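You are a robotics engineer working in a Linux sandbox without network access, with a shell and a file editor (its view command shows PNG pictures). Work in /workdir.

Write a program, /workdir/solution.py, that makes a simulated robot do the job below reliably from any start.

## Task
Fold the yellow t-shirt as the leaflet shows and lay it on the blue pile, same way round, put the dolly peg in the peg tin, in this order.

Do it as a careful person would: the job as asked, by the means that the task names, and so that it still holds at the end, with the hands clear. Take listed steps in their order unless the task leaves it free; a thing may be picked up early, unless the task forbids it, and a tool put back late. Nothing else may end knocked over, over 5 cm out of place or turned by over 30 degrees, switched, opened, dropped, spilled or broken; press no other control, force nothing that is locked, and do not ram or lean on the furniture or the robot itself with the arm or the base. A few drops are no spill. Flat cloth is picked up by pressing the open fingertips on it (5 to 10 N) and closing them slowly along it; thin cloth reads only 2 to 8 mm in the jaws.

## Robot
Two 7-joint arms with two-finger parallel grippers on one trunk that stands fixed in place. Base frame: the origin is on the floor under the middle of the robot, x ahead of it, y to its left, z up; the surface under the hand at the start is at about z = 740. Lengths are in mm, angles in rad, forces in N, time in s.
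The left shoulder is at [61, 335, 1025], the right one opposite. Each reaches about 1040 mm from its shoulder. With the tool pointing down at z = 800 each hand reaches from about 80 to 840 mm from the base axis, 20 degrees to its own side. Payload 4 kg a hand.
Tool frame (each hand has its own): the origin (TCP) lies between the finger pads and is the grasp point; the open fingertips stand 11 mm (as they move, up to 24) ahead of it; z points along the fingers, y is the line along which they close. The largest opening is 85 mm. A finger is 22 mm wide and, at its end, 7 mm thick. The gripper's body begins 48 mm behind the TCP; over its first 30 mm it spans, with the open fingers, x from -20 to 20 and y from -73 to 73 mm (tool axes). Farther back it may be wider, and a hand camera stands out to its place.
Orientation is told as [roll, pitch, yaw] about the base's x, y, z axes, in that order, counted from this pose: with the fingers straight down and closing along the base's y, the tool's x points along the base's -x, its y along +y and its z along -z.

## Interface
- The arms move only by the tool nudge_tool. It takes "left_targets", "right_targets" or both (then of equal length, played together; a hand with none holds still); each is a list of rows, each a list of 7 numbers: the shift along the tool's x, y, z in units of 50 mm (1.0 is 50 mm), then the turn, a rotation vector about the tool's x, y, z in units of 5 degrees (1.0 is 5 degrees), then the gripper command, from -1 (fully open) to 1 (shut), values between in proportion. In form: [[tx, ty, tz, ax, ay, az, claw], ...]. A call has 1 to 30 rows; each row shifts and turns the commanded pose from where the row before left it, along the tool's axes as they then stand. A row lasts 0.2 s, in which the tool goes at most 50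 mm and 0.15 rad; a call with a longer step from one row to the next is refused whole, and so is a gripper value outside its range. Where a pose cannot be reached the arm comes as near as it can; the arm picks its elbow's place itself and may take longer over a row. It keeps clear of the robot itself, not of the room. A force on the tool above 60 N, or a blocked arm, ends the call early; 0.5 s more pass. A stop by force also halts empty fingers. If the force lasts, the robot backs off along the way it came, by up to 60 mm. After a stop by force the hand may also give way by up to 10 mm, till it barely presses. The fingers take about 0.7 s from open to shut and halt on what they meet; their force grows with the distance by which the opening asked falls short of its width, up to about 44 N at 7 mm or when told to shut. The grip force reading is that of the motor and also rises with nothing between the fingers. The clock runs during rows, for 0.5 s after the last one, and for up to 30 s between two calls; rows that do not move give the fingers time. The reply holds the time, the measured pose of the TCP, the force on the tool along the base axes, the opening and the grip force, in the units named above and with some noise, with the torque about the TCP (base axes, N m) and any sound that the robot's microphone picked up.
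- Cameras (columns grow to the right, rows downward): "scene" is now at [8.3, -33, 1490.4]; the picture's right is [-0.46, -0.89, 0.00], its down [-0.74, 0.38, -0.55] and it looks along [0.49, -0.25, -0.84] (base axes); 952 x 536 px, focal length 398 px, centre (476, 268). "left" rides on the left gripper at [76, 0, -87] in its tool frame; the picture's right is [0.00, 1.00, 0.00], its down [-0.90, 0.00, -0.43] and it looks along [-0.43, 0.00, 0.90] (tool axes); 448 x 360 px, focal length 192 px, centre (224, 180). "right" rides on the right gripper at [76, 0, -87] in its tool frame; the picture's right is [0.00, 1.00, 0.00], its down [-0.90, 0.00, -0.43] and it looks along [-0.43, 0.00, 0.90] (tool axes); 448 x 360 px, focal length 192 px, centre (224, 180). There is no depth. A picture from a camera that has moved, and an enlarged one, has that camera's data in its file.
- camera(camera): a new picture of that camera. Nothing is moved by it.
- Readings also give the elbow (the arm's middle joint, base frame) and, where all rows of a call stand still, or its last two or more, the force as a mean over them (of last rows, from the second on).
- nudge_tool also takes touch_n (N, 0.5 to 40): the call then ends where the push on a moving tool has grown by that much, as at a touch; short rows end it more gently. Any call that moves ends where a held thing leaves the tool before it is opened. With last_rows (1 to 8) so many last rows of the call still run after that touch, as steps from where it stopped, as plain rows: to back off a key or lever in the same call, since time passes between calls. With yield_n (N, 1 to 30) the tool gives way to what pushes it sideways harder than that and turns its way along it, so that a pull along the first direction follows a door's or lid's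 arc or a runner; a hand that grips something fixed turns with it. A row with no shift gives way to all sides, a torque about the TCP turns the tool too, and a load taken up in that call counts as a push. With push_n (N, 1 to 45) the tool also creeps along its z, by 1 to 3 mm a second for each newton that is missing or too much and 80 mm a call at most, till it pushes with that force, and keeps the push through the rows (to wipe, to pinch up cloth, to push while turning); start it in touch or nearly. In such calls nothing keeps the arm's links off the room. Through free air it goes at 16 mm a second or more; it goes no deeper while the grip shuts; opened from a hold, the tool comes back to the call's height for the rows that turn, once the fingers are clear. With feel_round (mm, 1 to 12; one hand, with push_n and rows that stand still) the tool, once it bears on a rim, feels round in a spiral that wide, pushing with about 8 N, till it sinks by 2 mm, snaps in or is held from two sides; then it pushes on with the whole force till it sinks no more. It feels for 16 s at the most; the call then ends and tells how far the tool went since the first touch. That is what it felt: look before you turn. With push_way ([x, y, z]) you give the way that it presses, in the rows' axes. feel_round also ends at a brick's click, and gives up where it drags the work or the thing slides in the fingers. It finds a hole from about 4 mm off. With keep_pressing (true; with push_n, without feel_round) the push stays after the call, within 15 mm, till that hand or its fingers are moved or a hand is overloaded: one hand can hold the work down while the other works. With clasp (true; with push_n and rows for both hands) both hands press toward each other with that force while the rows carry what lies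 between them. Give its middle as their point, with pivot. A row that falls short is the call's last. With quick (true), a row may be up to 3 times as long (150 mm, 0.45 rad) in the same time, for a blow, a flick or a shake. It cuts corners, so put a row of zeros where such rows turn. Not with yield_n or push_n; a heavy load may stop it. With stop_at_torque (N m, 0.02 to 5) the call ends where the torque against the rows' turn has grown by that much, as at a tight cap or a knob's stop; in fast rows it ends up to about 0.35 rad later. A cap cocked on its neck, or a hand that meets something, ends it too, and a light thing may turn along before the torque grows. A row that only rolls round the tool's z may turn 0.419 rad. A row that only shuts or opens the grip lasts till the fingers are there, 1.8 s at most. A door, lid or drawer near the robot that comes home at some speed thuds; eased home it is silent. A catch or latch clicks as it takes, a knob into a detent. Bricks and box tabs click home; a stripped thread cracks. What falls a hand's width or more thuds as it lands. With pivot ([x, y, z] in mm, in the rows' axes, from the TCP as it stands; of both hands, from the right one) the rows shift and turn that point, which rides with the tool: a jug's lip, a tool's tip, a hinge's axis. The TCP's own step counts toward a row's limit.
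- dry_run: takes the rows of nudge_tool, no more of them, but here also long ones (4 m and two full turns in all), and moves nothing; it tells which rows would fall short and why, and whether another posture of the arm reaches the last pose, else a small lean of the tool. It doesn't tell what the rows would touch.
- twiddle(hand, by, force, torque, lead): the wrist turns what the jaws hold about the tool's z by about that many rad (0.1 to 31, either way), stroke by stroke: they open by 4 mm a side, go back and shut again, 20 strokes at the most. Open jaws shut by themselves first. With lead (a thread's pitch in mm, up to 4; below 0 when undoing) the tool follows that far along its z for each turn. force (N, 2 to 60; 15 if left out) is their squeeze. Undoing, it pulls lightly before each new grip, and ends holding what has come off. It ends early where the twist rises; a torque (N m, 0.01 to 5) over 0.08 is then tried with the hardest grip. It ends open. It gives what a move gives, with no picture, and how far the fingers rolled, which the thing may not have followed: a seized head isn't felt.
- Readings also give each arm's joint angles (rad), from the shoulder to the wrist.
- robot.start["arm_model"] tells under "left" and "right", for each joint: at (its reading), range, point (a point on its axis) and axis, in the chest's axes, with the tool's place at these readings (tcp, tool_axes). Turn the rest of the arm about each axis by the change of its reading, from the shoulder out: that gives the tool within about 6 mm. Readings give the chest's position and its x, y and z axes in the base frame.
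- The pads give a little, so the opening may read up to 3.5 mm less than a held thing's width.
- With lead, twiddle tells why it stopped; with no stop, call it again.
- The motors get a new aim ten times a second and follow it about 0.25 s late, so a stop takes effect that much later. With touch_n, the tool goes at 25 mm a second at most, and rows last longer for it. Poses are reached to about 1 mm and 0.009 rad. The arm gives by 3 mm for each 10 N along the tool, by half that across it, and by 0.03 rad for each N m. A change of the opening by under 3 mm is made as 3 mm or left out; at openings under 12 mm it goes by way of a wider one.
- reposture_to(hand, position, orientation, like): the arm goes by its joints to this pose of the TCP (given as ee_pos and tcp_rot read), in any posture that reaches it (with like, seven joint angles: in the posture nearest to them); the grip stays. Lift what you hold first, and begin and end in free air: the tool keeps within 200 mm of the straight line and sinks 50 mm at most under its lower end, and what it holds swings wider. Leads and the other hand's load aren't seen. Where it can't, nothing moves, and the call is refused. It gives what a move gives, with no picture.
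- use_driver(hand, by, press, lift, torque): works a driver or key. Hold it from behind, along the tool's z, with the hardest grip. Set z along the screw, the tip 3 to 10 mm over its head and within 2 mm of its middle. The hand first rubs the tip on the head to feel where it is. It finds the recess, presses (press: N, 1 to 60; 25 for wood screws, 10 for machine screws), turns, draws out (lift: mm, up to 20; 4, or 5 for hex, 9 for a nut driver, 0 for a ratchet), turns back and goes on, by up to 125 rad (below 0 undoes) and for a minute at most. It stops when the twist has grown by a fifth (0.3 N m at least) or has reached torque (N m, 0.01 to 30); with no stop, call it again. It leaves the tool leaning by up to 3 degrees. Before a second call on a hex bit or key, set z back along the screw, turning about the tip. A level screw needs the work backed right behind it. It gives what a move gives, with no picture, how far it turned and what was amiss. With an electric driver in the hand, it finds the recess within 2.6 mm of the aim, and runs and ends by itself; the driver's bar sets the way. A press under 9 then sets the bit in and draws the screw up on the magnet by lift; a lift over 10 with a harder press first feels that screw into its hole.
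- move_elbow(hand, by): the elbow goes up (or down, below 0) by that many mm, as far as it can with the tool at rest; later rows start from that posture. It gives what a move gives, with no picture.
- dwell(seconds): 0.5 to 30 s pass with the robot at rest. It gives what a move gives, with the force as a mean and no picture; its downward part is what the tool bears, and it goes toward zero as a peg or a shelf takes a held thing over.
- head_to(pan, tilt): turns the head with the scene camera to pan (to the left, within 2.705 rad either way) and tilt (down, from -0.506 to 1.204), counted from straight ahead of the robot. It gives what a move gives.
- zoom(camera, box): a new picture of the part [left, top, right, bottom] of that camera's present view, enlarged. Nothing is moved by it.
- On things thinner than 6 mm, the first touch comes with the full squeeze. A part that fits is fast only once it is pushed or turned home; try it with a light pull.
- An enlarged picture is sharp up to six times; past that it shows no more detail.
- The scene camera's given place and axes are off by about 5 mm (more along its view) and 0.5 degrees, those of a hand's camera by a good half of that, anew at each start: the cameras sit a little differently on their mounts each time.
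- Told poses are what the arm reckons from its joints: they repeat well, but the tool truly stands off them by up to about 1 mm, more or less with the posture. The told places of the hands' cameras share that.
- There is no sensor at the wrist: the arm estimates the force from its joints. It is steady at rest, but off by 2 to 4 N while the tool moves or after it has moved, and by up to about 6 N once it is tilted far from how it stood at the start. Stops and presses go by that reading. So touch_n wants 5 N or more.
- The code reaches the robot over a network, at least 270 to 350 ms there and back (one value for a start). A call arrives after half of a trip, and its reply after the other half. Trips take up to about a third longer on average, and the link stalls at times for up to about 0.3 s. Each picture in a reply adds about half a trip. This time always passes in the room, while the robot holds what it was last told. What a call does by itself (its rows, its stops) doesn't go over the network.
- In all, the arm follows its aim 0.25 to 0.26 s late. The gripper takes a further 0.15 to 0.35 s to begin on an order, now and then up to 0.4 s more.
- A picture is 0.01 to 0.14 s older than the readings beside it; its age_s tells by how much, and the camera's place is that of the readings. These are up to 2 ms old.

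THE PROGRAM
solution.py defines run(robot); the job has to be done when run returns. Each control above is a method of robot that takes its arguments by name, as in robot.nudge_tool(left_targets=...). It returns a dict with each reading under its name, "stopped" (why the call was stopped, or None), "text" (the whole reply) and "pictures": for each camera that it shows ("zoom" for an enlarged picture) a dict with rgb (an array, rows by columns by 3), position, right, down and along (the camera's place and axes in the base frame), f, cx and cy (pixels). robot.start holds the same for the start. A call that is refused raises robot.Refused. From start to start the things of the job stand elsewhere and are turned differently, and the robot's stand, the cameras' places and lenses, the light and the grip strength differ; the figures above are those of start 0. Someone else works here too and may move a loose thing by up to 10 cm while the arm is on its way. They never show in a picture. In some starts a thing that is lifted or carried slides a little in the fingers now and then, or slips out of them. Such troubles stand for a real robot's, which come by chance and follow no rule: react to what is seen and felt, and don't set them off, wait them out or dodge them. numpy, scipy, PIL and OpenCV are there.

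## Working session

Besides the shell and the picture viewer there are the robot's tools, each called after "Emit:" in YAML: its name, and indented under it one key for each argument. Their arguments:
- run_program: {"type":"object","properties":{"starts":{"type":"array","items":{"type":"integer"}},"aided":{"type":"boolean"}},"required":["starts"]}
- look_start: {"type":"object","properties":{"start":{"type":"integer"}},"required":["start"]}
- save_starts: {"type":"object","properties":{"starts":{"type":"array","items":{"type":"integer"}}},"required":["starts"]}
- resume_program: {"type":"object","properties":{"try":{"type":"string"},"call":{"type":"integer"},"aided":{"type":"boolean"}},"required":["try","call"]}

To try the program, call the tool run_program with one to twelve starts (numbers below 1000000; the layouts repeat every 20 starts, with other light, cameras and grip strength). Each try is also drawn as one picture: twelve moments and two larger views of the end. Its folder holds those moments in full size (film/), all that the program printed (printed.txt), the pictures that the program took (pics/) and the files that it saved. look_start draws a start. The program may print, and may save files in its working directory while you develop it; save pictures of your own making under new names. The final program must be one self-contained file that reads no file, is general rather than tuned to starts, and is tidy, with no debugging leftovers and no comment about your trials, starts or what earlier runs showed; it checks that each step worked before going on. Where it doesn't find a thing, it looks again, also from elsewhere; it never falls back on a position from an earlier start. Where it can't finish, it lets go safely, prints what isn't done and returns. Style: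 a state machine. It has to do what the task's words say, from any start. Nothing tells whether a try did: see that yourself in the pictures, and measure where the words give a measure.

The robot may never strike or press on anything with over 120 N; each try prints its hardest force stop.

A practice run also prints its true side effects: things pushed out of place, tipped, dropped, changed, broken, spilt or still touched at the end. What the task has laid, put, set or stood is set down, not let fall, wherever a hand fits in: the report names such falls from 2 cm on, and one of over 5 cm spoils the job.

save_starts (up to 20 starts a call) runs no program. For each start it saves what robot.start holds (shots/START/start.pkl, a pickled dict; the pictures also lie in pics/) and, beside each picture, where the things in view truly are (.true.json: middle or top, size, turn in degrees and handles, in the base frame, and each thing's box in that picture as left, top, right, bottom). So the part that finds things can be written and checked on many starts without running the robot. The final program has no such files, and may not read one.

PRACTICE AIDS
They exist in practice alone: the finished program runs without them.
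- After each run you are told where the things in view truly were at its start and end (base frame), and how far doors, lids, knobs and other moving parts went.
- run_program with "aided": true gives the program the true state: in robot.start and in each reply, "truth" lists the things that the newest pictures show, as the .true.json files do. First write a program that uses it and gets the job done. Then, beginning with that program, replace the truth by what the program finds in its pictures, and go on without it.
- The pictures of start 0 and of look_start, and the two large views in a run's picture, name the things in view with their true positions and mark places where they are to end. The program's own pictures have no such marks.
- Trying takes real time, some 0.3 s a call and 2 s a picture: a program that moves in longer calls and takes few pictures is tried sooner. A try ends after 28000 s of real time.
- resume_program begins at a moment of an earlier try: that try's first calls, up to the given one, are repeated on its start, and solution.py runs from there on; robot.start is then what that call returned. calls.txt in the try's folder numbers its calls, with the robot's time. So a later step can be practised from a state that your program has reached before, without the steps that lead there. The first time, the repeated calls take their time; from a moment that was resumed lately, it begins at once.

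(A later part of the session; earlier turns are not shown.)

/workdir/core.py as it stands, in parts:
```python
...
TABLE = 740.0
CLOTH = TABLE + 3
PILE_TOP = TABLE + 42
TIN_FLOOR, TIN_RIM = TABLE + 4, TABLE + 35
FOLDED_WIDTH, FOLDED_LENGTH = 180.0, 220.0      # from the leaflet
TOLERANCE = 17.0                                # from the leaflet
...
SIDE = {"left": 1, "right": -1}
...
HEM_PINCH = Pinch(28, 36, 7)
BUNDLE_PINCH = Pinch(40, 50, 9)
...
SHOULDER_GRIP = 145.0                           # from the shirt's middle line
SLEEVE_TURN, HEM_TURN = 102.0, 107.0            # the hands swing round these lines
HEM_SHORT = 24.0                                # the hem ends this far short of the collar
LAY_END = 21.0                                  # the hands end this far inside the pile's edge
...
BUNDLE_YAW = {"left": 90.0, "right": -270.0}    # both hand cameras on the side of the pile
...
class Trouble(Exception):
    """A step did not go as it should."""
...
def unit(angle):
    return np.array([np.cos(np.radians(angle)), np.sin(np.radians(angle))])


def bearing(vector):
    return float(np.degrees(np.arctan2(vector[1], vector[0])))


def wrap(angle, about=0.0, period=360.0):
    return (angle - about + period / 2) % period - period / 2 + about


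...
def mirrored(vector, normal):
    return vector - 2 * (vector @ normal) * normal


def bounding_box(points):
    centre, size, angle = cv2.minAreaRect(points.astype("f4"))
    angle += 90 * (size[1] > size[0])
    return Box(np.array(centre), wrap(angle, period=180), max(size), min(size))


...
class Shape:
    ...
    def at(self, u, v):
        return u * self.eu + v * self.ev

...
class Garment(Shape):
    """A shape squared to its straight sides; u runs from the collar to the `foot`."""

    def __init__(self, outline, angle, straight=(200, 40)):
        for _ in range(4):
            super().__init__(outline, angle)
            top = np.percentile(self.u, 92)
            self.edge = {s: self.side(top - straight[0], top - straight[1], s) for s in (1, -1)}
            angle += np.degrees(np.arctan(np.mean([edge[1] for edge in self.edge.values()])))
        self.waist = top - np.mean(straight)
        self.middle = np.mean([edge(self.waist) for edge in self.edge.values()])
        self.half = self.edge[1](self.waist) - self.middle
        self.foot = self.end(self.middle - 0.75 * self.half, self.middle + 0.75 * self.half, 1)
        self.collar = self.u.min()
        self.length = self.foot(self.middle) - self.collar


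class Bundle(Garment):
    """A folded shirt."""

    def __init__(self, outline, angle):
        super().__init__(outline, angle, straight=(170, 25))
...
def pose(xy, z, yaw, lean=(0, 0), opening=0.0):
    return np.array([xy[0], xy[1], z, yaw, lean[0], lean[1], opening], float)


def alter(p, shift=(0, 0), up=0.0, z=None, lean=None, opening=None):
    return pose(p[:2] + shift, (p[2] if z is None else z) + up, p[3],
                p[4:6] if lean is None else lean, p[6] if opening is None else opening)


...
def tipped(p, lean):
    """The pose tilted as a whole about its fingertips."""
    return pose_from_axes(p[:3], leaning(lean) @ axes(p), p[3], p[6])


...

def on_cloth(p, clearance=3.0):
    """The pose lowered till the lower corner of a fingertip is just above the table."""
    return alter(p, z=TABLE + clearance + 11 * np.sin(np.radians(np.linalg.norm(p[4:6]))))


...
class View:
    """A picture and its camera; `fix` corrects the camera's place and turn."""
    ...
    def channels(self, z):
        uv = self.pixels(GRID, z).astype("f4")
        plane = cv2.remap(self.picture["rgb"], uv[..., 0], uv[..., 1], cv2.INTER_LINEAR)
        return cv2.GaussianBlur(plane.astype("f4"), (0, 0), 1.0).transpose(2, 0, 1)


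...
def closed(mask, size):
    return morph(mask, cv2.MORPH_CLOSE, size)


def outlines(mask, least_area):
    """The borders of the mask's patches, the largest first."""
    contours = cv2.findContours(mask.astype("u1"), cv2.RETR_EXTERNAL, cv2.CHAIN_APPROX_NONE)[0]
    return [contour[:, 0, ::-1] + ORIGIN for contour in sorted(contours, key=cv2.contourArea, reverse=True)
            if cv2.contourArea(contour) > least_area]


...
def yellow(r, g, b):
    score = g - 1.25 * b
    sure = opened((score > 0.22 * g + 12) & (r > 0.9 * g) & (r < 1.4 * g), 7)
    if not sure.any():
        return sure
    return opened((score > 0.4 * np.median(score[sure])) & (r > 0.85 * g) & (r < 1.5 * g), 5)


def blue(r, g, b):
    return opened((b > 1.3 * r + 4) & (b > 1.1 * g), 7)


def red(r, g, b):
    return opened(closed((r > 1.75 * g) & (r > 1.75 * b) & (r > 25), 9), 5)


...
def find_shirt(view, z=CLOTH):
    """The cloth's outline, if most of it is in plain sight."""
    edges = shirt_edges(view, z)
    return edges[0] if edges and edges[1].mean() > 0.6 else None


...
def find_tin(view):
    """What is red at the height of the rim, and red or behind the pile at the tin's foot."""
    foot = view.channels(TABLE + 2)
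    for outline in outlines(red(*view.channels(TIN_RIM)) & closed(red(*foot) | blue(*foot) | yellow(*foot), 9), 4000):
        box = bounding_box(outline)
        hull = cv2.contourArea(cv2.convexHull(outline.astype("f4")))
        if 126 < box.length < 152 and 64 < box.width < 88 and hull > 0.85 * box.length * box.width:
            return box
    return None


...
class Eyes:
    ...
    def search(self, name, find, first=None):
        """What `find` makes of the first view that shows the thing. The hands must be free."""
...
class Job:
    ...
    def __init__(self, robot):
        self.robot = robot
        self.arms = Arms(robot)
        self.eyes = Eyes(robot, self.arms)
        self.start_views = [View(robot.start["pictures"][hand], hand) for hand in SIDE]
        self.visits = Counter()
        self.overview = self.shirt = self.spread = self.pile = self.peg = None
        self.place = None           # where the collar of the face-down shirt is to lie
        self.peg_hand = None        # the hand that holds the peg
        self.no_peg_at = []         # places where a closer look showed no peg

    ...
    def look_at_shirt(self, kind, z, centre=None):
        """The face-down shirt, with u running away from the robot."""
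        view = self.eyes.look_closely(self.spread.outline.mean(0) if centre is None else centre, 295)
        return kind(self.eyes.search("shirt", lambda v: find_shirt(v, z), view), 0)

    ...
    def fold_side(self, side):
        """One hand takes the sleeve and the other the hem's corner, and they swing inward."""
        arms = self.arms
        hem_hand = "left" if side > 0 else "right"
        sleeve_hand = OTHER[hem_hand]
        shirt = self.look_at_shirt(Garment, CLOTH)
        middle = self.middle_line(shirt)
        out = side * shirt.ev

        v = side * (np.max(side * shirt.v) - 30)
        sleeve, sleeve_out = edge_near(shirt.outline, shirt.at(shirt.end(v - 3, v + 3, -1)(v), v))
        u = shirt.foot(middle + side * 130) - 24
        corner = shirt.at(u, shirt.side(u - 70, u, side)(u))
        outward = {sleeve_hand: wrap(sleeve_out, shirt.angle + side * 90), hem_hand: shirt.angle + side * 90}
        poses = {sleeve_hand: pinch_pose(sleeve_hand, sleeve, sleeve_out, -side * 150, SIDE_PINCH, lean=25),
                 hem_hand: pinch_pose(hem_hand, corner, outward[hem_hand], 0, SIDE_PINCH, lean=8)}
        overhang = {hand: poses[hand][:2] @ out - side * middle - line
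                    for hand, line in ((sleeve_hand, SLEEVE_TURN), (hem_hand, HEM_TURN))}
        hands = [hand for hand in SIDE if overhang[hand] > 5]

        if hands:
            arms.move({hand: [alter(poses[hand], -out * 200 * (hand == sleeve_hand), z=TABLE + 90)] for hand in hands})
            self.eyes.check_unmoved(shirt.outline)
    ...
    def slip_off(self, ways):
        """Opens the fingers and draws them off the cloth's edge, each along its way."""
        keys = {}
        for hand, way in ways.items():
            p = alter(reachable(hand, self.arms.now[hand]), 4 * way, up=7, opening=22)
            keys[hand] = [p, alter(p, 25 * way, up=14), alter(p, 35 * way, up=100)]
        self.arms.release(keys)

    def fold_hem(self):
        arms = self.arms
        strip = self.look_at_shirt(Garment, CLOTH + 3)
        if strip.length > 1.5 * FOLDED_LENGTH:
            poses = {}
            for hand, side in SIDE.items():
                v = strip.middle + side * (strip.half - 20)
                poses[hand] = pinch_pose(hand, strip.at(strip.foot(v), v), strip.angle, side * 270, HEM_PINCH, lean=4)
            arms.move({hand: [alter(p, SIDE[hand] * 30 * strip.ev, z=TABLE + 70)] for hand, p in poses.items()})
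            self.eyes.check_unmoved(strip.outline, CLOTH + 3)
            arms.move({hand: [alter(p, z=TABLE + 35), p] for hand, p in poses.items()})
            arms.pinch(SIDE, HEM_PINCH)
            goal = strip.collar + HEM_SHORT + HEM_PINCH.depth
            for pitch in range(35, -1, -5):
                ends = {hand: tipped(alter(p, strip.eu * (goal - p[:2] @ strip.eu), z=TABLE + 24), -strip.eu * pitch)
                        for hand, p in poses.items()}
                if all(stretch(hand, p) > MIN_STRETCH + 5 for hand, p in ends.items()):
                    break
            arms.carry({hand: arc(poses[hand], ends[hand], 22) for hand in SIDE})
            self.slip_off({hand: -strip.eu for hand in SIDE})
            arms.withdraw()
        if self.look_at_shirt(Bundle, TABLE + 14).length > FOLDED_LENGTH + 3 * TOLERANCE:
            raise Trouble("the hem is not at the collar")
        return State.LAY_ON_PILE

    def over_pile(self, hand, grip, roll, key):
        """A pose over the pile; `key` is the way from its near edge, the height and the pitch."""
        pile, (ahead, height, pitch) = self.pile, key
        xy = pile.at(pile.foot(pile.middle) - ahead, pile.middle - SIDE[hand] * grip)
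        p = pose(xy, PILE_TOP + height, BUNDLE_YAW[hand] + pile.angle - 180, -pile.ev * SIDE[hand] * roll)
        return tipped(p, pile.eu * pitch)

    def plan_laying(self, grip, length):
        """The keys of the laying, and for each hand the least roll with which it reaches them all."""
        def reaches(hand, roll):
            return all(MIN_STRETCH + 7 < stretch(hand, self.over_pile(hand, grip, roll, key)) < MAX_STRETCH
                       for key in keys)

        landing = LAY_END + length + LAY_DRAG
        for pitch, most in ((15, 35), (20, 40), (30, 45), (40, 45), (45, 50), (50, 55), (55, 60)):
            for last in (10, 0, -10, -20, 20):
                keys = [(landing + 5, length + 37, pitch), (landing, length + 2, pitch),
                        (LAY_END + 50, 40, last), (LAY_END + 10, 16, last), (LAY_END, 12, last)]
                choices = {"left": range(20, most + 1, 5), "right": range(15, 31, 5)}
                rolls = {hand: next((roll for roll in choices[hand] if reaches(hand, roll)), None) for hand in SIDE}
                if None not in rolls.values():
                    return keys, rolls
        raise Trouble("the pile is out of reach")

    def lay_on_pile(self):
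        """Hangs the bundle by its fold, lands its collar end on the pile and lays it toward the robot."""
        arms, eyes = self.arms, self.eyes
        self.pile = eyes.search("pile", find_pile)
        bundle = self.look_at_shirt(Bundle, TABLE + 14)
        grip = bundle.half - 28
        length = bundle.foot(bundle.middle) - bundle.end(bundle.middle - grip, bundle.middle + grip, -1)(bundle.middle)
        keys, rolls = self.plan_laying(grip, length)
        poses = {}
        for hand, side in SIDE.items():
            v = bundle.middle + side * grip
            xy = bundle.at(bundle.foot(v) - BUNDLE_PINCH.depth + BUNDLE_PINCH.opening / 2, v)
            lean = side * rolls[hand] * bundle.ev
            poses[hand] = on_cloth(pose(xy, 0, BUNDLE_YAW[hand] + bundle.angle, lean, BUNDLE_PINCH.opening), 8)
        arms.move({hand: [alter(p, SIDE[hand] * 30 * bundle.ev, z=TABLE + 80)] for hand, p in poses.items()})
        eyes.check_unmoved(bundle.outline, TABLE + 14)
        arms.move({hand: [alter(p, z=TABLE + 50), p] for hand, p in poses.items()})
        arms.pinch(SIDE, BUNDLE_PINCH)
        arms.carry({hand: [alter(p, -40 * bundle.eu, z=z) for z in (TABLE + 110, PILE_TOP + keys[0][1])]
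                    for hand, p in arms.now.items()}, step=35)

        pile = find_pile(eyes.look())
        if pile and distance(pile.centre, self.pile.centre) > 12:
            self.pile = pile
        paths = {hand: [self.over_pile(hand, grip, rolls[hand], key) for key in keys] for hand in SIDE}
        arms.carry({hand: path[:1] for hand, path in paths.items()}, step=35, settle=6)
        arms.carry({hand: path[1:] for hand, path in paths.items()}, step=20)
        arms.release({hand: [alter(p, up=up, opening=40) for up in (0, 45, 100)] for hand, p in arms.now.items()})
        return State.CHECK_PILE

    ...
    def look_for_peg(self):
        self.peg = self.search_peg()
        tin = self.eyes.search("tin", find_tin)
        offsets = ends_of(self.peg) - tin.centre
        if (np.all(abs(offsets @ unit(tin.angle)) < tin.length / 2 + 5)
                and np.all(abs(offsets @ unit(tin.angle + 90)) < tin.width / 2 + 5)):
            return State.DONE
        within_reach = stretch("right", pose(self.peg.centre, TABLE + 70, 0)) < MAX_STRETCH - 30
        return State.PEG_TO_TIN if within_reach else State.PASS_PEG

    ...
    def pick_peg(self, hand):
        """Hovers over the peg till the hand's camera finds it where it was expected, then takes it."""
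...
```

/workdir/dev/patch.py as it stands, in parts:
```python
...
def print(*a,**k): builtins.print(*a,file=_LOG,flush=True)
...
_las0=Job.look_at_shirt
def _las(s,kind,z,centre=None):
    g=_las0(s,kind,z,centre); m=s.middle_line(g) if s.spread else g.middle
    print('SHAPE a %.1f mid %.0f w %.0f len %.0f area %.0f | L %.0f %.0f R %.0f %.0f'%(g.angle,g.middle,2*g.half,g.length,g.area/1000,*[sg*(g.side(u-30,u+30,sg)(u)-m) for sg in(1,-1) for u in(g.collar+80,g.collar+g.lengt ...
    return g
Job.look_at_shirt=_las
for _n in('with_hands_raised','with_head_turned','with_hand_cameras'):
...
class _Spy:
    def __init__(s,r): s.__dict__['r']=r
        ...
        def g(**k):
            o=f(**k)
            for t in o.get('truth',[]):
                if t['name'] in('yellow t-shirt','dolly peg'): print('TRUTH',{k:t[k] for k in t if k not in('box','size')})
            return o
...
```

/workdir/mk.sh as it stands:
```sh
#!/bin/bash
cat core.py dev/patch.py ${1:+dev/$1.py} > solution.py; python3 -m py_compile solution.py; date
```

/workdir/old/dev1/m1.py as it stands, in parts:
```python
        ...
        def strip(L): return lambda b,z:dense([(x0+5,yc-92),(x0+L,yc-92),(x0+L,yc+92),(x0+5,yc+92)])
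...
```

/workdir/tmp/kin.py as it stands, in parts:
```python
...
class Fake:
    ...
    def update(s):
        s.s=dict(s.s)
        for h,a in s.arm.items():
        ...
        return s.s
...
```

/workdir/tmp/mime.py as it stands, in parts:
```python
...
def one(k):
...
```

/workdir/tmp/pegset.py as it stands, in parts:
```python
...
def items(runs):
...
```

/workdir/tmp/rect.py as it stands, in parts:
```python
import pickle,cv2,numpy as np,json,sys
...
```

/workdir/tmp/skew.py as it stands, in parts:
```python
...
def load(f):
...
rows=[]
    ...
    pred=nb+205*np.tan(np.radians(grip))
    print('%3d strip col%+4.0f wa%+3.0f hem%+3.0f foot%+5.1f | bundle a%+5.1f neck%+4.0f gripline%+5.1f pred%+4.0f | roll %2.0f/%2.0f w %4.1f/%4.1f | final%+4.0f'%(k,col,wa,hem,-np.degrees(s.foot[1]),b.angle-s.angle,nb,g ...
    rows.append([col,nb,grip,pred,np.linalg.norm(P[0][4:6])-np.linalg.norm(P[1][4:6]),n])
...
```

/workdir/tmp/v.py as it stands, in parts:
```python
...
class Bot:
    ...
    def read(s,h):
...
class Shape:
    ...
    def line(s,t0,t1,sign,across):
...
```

```bash
cd /workdir && python3 - <<'E'
s=open('tmp/skew.py').read()
s=s[:s.index("    print('%3d strip")]+'''    def tips(g):
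        P=np.c_[g.u,g.v]; o=[]
        for q in(1,-1):
            m=(q*(P[:,1]-g.middle)>10); i=np.flatnonzero(m)[np.argmin(P[m,0])]; o.append(P[i])
        return np.mean(o,0)[1]-g.middle,np.degrees(np.arctan2(-(o[0][0]-o[1][0]),o[0][1]-o[1][1]))
    sp=Garment(find_shirt(View(load(Z[1]),'scene',fix),743),0)
    F=dict(col=col,foot=-np.degrees(s.foot[1]),tipv=tips(s)[0],tipa=tips(s)[1],spa=sp.angle-s.angle,spfoot=-np.degrees(sp.foot[1]),sptip=tips(sp)[0],sptipa=tips(sp)[1],ba=b.angle-s.angle,nb=nb,grip=grip,droll=np.linalg.norm(P[0][4:6])-np.linalg.norm(P[1][4:6]),dw=W[0]-W[1],final=n)
    rows.append(list(F.values())); 
    if os.environ.get('V'): print(k,' '.join('%s%+.1f'%x for x in F.items()))
R=np.array(rows); N=list(F); print(' '.join('%s %.2f(m%.1f s%.1f)'%x for x in zip(N,np.corrcoef(R.T)[-1],R.mean(0),R.std(0))))
import itertools
for m in (1,2,3):
    out=[]
    for c in itertools.combinations(range(len(N)-1),m):
        A=np.c_[R[:,c],np.ones(len(R))]; w=np.linalg.lstsq(A,R[:,-1],rcond=None)[0]; h=np.diag(A@np.linalg.pinv(A)); out.append((np.sqrt(np.mean(((A@w-R[:,-1])/(1-h))**2)),[N[i] for i in c],np.round(w,2)))
    for o in sorted(out,key=lambda o:o[0])[:4]: print('%.1f'%o[0],*o[1:])
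'''
open('tmp/skew.py','w').write(s)
E
python3 tmp/skew.py 013 015
```

```text
col 0.46(m1.4 s6.4) foot -0.31(m0.2 s2.4) tipv 0.51(m-0.5 s10.0) tipa -0.49(m-2.6 s2.5) spa -0.47(m-0.0 s1.7) spfoot -0.28(m-0.5 s0.7) sptip 0.41(m-0.6 s5.3) sptipa -0.21(m-2.9 s3.0) ba -0.48(m0.1 s1.6) nb 0.49(m-2.2 s5.4) grip 0.16(m0.7 s1.7) droll -0.34(m10.7 s12.9) dw 0.61(m-0.3 s1.3) final 1.00(m-8.7 s10.6)
9.5 ['dw'] [ 4.99 -7.27]
10.1 ['tipv'] [ 0.54 -8.38]
10.2 ['nb'] [ 0.97 -6.52]
10.4 ['tipa'] [ -2.04 -14.04]
8.7 ['col', 'dw'] [ 0.56  4.34 -8.22]
8.7 ['spa', 'dw'] [-2.06  4.28 -7.55]
8.8 ['tipv', 'dw'] [ 0.37  4.06 -7.33]
9.0 ['ba', 'dw'] [-2.39  4.34 -7.14]
8.9 ['spa', 'sptip', 'dw'] [-1.72  0.22  4.11 -7.46]
8.9 ['col', 'sptip', 'dw'] [ 0.49  0.15  4.24 -8.08]
9.0 ['col', 'ba', 'dw'] [ 0.25 -1.67  4.24 -7.6 ]
9.0 ['spa', 'ba', 'dw'] [-1.08 -1.73  4.14 -7.32]
```

```bash
cd /workdir && grep -E "^SHAPE" runs/015_start61/log.txt | head -6; sed -n '/STATE FOLD_RIGHT/,/STATE FOLD_LEFT/p' runs/015_start61/log.txt | grep -v -E "^TRUTH|^    l" | cut -c1-150; python3 tmp/top.py 015 1900 0.9 i=1,2 61
```

```text
SHAPE a -0.1 mid 6 w 324 len 437 area 150 | L 225 160 R 222 158
SHAPE a -0.2 mid 7 w 324 len 436 area 150 | L 224 160 R 222 158
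SHAPE a -4.1 mid 73 w 250 len 436 area 113 | L 224 162 R 97 88
SHAPE a -4.1 mid 72 w 250 len 436 area 113 | L 224 163 R 97 88
SHAPE a -0.0 mid 8 w 172 len 435 area 73 | L 100 89 R 82 84
SHAPE a 0.1 mid 7 w 171 len 433 area 73 | L 100 89 R 82 83
STATE FOLD_RIGHT t=46
SHAPE a -0.2 mid 7 w 324 len 436 area 150 | L 224 160 R 222 158
fold_side<fold_right t=51.8 real=300 
    r [ 664.2 -138.7  830.    -0.2   -8.     0.    33. ] tip[ 664.7 -139.8  830.1] F[0.5, -0.4, 1.1] w32.9 g0.0 j[0.1, 0.89, -0.48, 1.21, 0.5, 1.02, 2
fold_side<fold_right t=55.2 real=313 
    r [ 664.2 -138.7  744.5   -0.2   -8.     0.    33. ] tip[ 664.3 -137.3  745.5] F[1.7, -1.7, 2.5] w32.9 g0.1 j[0.13, 1.0, -0.41, 1.27, 0.54, 0.84, 
pinch<fold_side<fold_right t=60.3 real=357 
    r [ 664.2 -138.7  744.5   -0.2   -8.     0.     0. ] tip[ 665.7 -138.3  743.8] F[-0.8, -0.6, 6.7] w2.2 g36.1 j[0.12, 1.0, -0.42, 1.27, 0.54, 0.84,
carry<pinch<fold_side t=62.1 real=374 
    r [ 664.2 -138.7  753.5   -0.2   -8.     0.     0. ] tip[ 663.  -138.9  749.3] F[-1.4, -2.2, 2.6] w2.2 g35.3 j[0.12, 1.0, -0.42, 1.27, 0.53, 0.86,
carry<fold_side<fold_right t=66.2 real=417 
    r [664.4 -66.1 754.   -0.2 -12.1  36.4   0. ] tip[664.3 -65.7 754.6] F[2.3, 0.4, 4.7] w2.2 g35.8 j[0.68, 1.36, -0.12, 0.54, 0.73, 1.57, 2.3]
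move_roughly<release<slip_off t=68.5 real=440 
    r [664.5 -27.1 861.   -0.2 -16.8  32.   22. ] tip[664.  -27.1 860.7] F[2.4, -0.8, 3.0] w22.6 g0.0 j[0.72, 1.19, -0.13, 0.56, 0.73, 1.61, 2.31]
move_roughly<withdraw<fold_side t=72.1 real=446 
    r [ 400. -500.  880.  -90.    0.    0.   30.] tip[ 399.1 -499.8  879.9] F[0.8, -0.8, 2.1] w28.5 g0.1 j[-0.51, 0.35, -0.05, 1.94, 0.01, 0.85, 2.03]
SHAPE a -4.1 mid 73 w 250 len 436 area 113 | L 224 162 R 97 88
STATE FOLD_LEFT t=82
```

View /workdir/tmp/a.png

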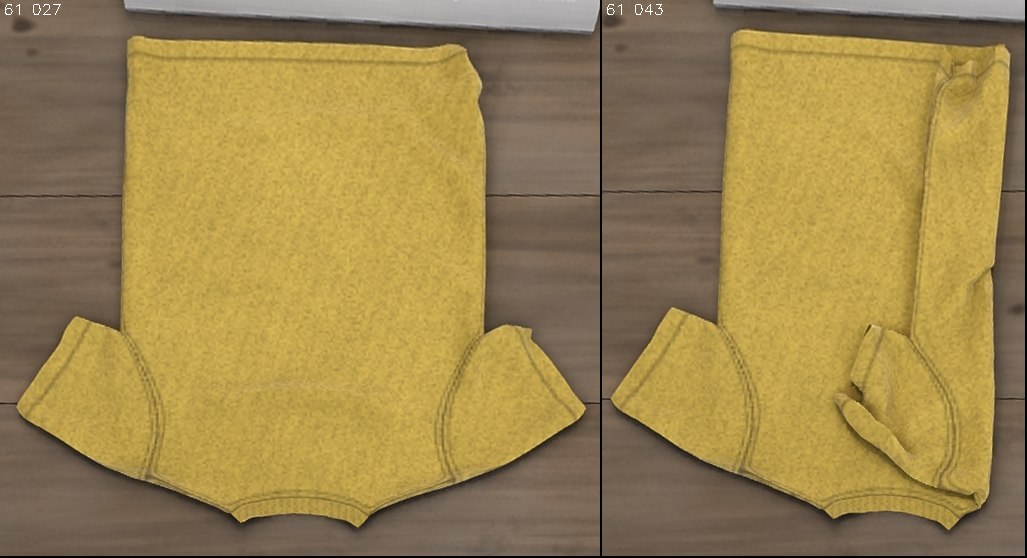

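```bash
cd /workdir && python3 - <<'E'
s=open('core.py').read()
def rep(a,b,n=1):
    global s
    assert s.count(a)==n,(a,s.count(a)); s=s.replace(a,b)
rep('''    def __init__(self, outline, angle, straight=(200, 40)):''','''    def __init__(self, outline, angle, straight=(200, 40), square_to=(1, -1)):''')
rep("np.mean([edge[1] for edge in self.edge.values()])))","np.mean([self.edge[s][1] for s in square_to])))")
rep('''        self.length = self.foot(self.middle) - self.collar

''','''        self.length = self.foot(self.middle) - self.collar

    def between_sides(self, u0, u1):
        u = (u0 + u1) / 2
        return self.at(u, (self.side(u0, u1, 1)(u) + self.side(u0, u1, -1)(u)) / 2)

''')
rep('''        shirt = self.look_at_shirt(Garment, CLOTH)
        middle = self.middle_line(shirt)
        out''','''        shirt, middle = self.squared(self.look_at_shirt(Garment, CLOTH))
        out''')
rep('''        shirt = self.look_at_shirt(Garment, CLOTH)
        if np.max(side * (shirt.v - self.middle_line(shirt))) > FOLDED_WIDTH / 2 + 2 * TOLERANCE:
            raise Trouble("that side still sticks out")

    def middle_line(self, shirt):
        """Where the middle of the spread shirt lies in the frame of the partly folded one."""
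        before = self.spread.at(self.spread.waist, self.spread.middle) @ shirt.ev
        by_left_edge = shirt.edge[1](shirt.waist) - self.spread.half
        return by_left_edge if by_left_edge > before - 30 else before
''','''        outline = self.look_at_shirt(Garment, CLOTH).outline
        width = FOLDED_WIDTH if side > 0 else (FOLDED_WIDTH + np.ptp(self.spread.v)) / 2
        if np.ptp(outline @ shirt.ev) > width + 2.5 * TOLERANCE:
            raise Trouble("that side still sticks out")

    def squared(self, shirt):
        """The shirt squared to its left edge while that is unfolded, else to its right; and its middle line."""
        side, half = (1, self.spread.half) if shirt.half > 0.67 * self.spread.half else (-1, FOLDED_WIDTH / 2)
        if shirt.half < 0.93 * self.spread.half:
            shirt = Garment(shirt.outline, shirt.angle, square_to=(side,))
        return shirt, shirt.edge[side](shirt.waist) - side * half
''')
rep('''            goal = strip.collar + HEM_SHORT + HEM_PINCH.depth
            for pitch in range(35, -1, -5):
                ends = {hand: tipped(alter(p, strip.eu * (goal - p[:2] @ strip.eu), z=TABLE + 24), -strip.eu * pitch)
                        for hand, p in poses.items()}
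''','''            hem = strip.collar + strip.length
            angle = bearing(strip.between_sides(hem - 70, hem - 15)
                            - strip.between_sides(strip.collar + 45, strip.collar + 105))
            axis, fold = unit(angle), strip.at(strip.collar + strip.length / 2 + HEM_FOLD, strip.middle)
            flat = {hand: pose(fold + mirrored(p[:2] - fold, axis), TABLE + 24, p[3] + 2 * (angle - strip.angle), p[4:6])
                    for hand, p in poses.items()}
            for pitch in range(35, -1, -5):
                ends = {hand: tipped(p, -axis * pitch) for hand, p in flat.items()}
''')
rep("self.slip_off({hand: -strip.eu for hand in SIDE})","self.slip_off({hand: -axis for hand in SIDE})")
rep("HEM_SHORT = 24.0                                # the hem ends this far short of the collar","HEM_FOLD = 21.0                                 # and round this one, past half the shirt's length")
rep("SLEEVE_TURN, HEM_TURN = 102.0, 107.0 ","SLEEVE_TURN, HEM_TURN = 103.0, 109.0 ")
rep('''    """The pose lowered till the lower corner of a fingertip is just above the table."""
    return alter(p, z=TABLE + clearance + 11 * np.sin(np.radians(np.linalg.norm(p[4:6]))))
''','''    """The pose lowered till the lower corner of a fingertip is just above the table."""
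    return alter(p, z=TABLE + clearance + corner_drop(np.linalg.norm(p[4:6])))
''')
rep('''def on_cloth(p,''','''def corner_drop(lean):
    """How far a leaning fingertip's lower corner is below its middle."""
    return 11 * np.sin(np.radians(lean))


def on_cloth(p,''')
rep("p = pose(xy, PILE_TOP + height, BUNDLE_YAW[hand] + pile.angle - 180, -pile.ev * SIDE[hand] * roll)",
"z = PILE_TOP + height + corner_drop(roll)\n        p = pose(xy, z, BUNDLE_YAW[hand] + pile.angle - 180, -pile.ev * SIDE[hand] * roll)")
rep('''                keys = [(landing + 5, length + 37, pitch), (landing, length + 2, pitch),
                        (LAY_END + 50, 40, last), (LAY_END + 10, 16, last), (LAY_END, 12, last)]''','''                keys = [(landing + 5, length + 32, pitch), (landing, length - 3, pitch),
                        (LAY_END + 50, 35, last), (LAY_END + 10, 12, last), (LAY_END, 8, last)]''')
rep('''            poses[hand] = on_cloth(pose(xy, 0, BUNDLE_YAW[hand] + bundle.angle, lean, BUNDLE_PINCH.opening), 8)
''','''            p = on_cloth(pose(xy, 0, BUNDLE_YAW[hand] + bundle.angle, lean, BUNDLE_PINCH.opening), 8)
            poses[hand] = tipped(p, 10 * bundle.eu)     # the outer finger down to the table
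''')
# tin remembered
rep("self.overview = self.shirt = self.spread = self.pile = self.peg = None","self.overview = self.shirt = self.spread = self.pile = self.peg = self.tin = None")
rep('''        tin = self.eyes.search("tin", find_tin)
        offsets''','''        tin = self.tin = self.eyes.search("tin", find_tin)
        offsets''')
rep('''        tin = self.eyes.search("tin", find_tin)
        self.pick_peg("right")''','''        tin = self.tin
        self.pick_peg("right")''')
open('core.py','w').write(s)
p=open('dev/patch.py').read()
p=p.replace("g=_las0(s,kind,z,centre); m=s.middle_line(g) if s.spread else g.middle","g0=g=_las0(s,kind,z,centre); m=g.middle\n    if s.spread and g.half>110: g,m=s.squared(g)").replace("    return g\nJob.look","    return g0\nJob.look")
open('dev/patch.py','w').write(p)
E
./mk.sh; python3 tmp/mime.py | cut -c1-200 | awk '{print $1,$4,$5,$(NF-3),$(NF-2),$(NF-1),$NF}' | tr '\n' ';'
python3 - <<'E'
import glob,json,runpy,numpy as np,cv2,pickle
G=runpy.run_path('/workdir/core.py'); globals().update({k:v for k,v in G.items() if k[0]!='_'})
def load(f):
    p=json.load(open(f[:-4]+'.json')); p['rgb']=cv2.imread(f)[:,:,::-1].copy(); return p
ims=[]
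for d in ('015_start61','015_start71'):
    f=sorted(glob.glob(f'runs/{d}/pics/*scene.png'))[-1]; v=View(load(f),'scene',pickle.load(open(f'runs/{d}/fix.pkl','rb'))['scene'])
    foot=v.channels(TABLE+2)
    for o in outlines(red(*v.channels(TIN_RIM)) & closed(red(*foot) | blue(*foot) | yellow(*foot), 9), 2000):
        b=bounding_box(o); print(d,b,cv2.contourArea(cv2.convexHull(o.astype('f4')))/b.length/b.width)
E
```

```text
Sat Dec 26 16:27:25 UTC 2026
0 [(86, carry<turn_face_down), [pitch 20,10 roll 40/15];1 [(71, carry<fold_hem), [pitch 15,10 roll 35/15];2 [(71, carry<fold_hem), [pitch 15,0 roll 30/20];3 [(84, carry<fold_side<fold_left), [pitch 40,10 roll 45/15];4 [(71, carry<fold_hem), [pitch 20,10 roll 40/30];5 [(80, carry<turn_face_down), [pitch 40,10 roll 35/15];6 [(67, carry<fold_side<fold_left), [pitch 15,-10 roll 20/30];7 [(92, carry<turn_face_down), [pitch 15,10 roll 25/30];8 [(71, carry<fold_hem), [pitch 15,10 roll 25/25];9 [(71, carry<fold_hem), [pitch 30,10 roll 30/15];10 [(91, carry<fold_side<fold_left), [pitch 15,10 roll 30/15];11 [(91, carry<turn_face_down), [pitch 15,10 roll 35/15];12 [(59, carry<lay_on_pile), [pitch 15,10 roll 20/30];13 [(71, carry<fold_hem), [pitch 15,10 roll 20/20];14 [(94, carry<lay_on_pile), [pitch 50,10 roll 50/15];15 [(37, move_roughly<release<release), [pitch 15,10 roll 20/15];16 [(71, carry<fold_hem), [pitch 30,10 roll 40/15];17 [(71, carry<fold_hem), [pitch 15,10 roll 30/25];18 [(70, move_roughly<release<release), [pitch 15,10 roll 25/25];19 [(71, carry<fold_hem), [pitch 15,10 roll 30/15];015_start61 Box(centre=array([ 552.99993896, -400.        ]), angle=-90.0, length=133.99996948242188, width=97.99998474121094) 0.9269726368929292
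015_start61 Box(centre=array([ 345. , -441.5]), angle=-90.0, length=85.0, width=70.0) 0.829747899159664
015_start71 Box(centre=array([ 652.5, -454. ]), angle=-90.0, length=134.0, width=97.0) 0.8957147253423604
015_start71 Box(centre=array([ 437.23526001, -457.55880737]), angle=-77.47119235992432, length=77.76956939697266, width=73.10557556152344) 0.886131077941379
```

```bash
cd /workdir && python3 - <<'E'
s=open('core.py').read()
def rep(a,b,n=1):
    global s
    assert s.count(a)==n,(a,s.count(a)); s=s.replace(a,b)
rep('''        if 126 < box.length < 152 and 64 < box.width < 88 and hull > 0.85 * box.length * box.width:
            return box
''','''        if 126 < box.length < 152 and 64 < box.width < 105 and hull > 0.85 * box.length * box.width:
            # The far rim is the true one: the near wall adds to the patch where the pile hides its foot.
            away = unit(wrap(box.angle + 90, bearing(box.centre - view.place[:2]), 180))
            return box._replace(centre=box.centre + away * (box.width - TIN_WIDTH) / 2, width=TIN_WIDTH)
''')
rep("TIN_FLOOR, TIN_RIM = TABLE + 4, TABLE + 35","TIN_FLOOR, TIN_RIM, TIN_WIDTH = TABLE + 4, TABLE + 35, 75.0")
open('core.py','w').write(s)
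E
cat > tmp/tinset.py <<'E'
import sys,glob,json,pickle,runpy,numpy as np,cv2,os
from multiprocessing import Pool
cv2.setNumThreads(1)
G=runpy.run_path('/workdir/core.py'); globals().update({k:v for k,v in G.items() if k[0]!='_'})
def load(f):
    p=json.load(open(f[:-4]+'.json')); p['rgb']=cv2.imread(f)[:,:,::-1].copy(); return p
def one(d):
    k=int(d.split('start')[1]); t=[t['centre'] for t in json.load(open(f'/workdir/shots/{k%20}/pics/000_scene.true.json'))['things'] if t['name']=='peg tin' and 'centre' in t][0]
    fix=pickle.load(open(d+'/fix.pkl','rb'))['scene']; o=[]
    for f in sorted(glob.glob(d+'/pics/*scene.png'))[-5:-1]:
        b=find_tin(View(load(f),'scene',fix)); o.append('-' if b is None else '%+.0f,%+.0f'%tuple(b.centre-t[:2]))
    return '%d: %s'%(k,' '.join(o))
with Pool() as p: print(' | '.join(p.map(one,[d for r in sys.argv[1:] for d in sorted(glob.glob(f'/workdir/runs/{r}_start*'))])))
E
python3 tmp/tinset.py 013 015; ./mk.sh
```

```text
40: +2,-3 +0,-3 +0,-2 +0,-2 | 42: -2,-0 -1,-0 -2,+0 -2,+0 | 43: -0,-2 -0,-2 -0,-2 -0,-2 | 44: -2,-2 -2,-0 -3,-1 -2,-1 | 45: -0,-2 -0,-2 -0,-2 -0,-2 | 46: - - - - | 49: -0,-2 -1,-2 -0,-2 -1,-2 | 51: - - - - | 52: +0,-2 +0,-2 +0,-2 +0,-2 | 53: -0,-2 -0,-2 -2,-2 -2,-2 | 54: -0,-3 -0,-3 -0,-3 -0,-3 | 55: -3,+1 -3,+1 -3,+1 -2,+1 | 61: -0,-0 -2,-0 -2,+2 -0,+0 | 66: -1,-0 -0,+0 -1,+0 -1,-0 | 67: -2,-0 -0,-1 -2,-0 -2,-0 | 68: -2,-2 -1,-2 -1,-2 - | 70: -2,-2 -2,-2 -3,-2 -2,-2 | 71: -2,-4 -0,-4 -2,-3 -2,-4 | 72: -1,-1 -0,-2 -2,-2 -2,-2 | 74: +0,-1 +0,-1 +0,-1 +0,-1 | 76: +0,-1 -0,-2 -0,-2 -1,-1 | 77: +1,-2 +1,-2 -2,-2 -2,-2 | 78: -0,-2 -0,-2 -0,-2 -0,-2 | 79: -2,-2 -2,-2 -2,-2 -2,-2
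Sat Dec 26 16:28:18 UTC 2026
```

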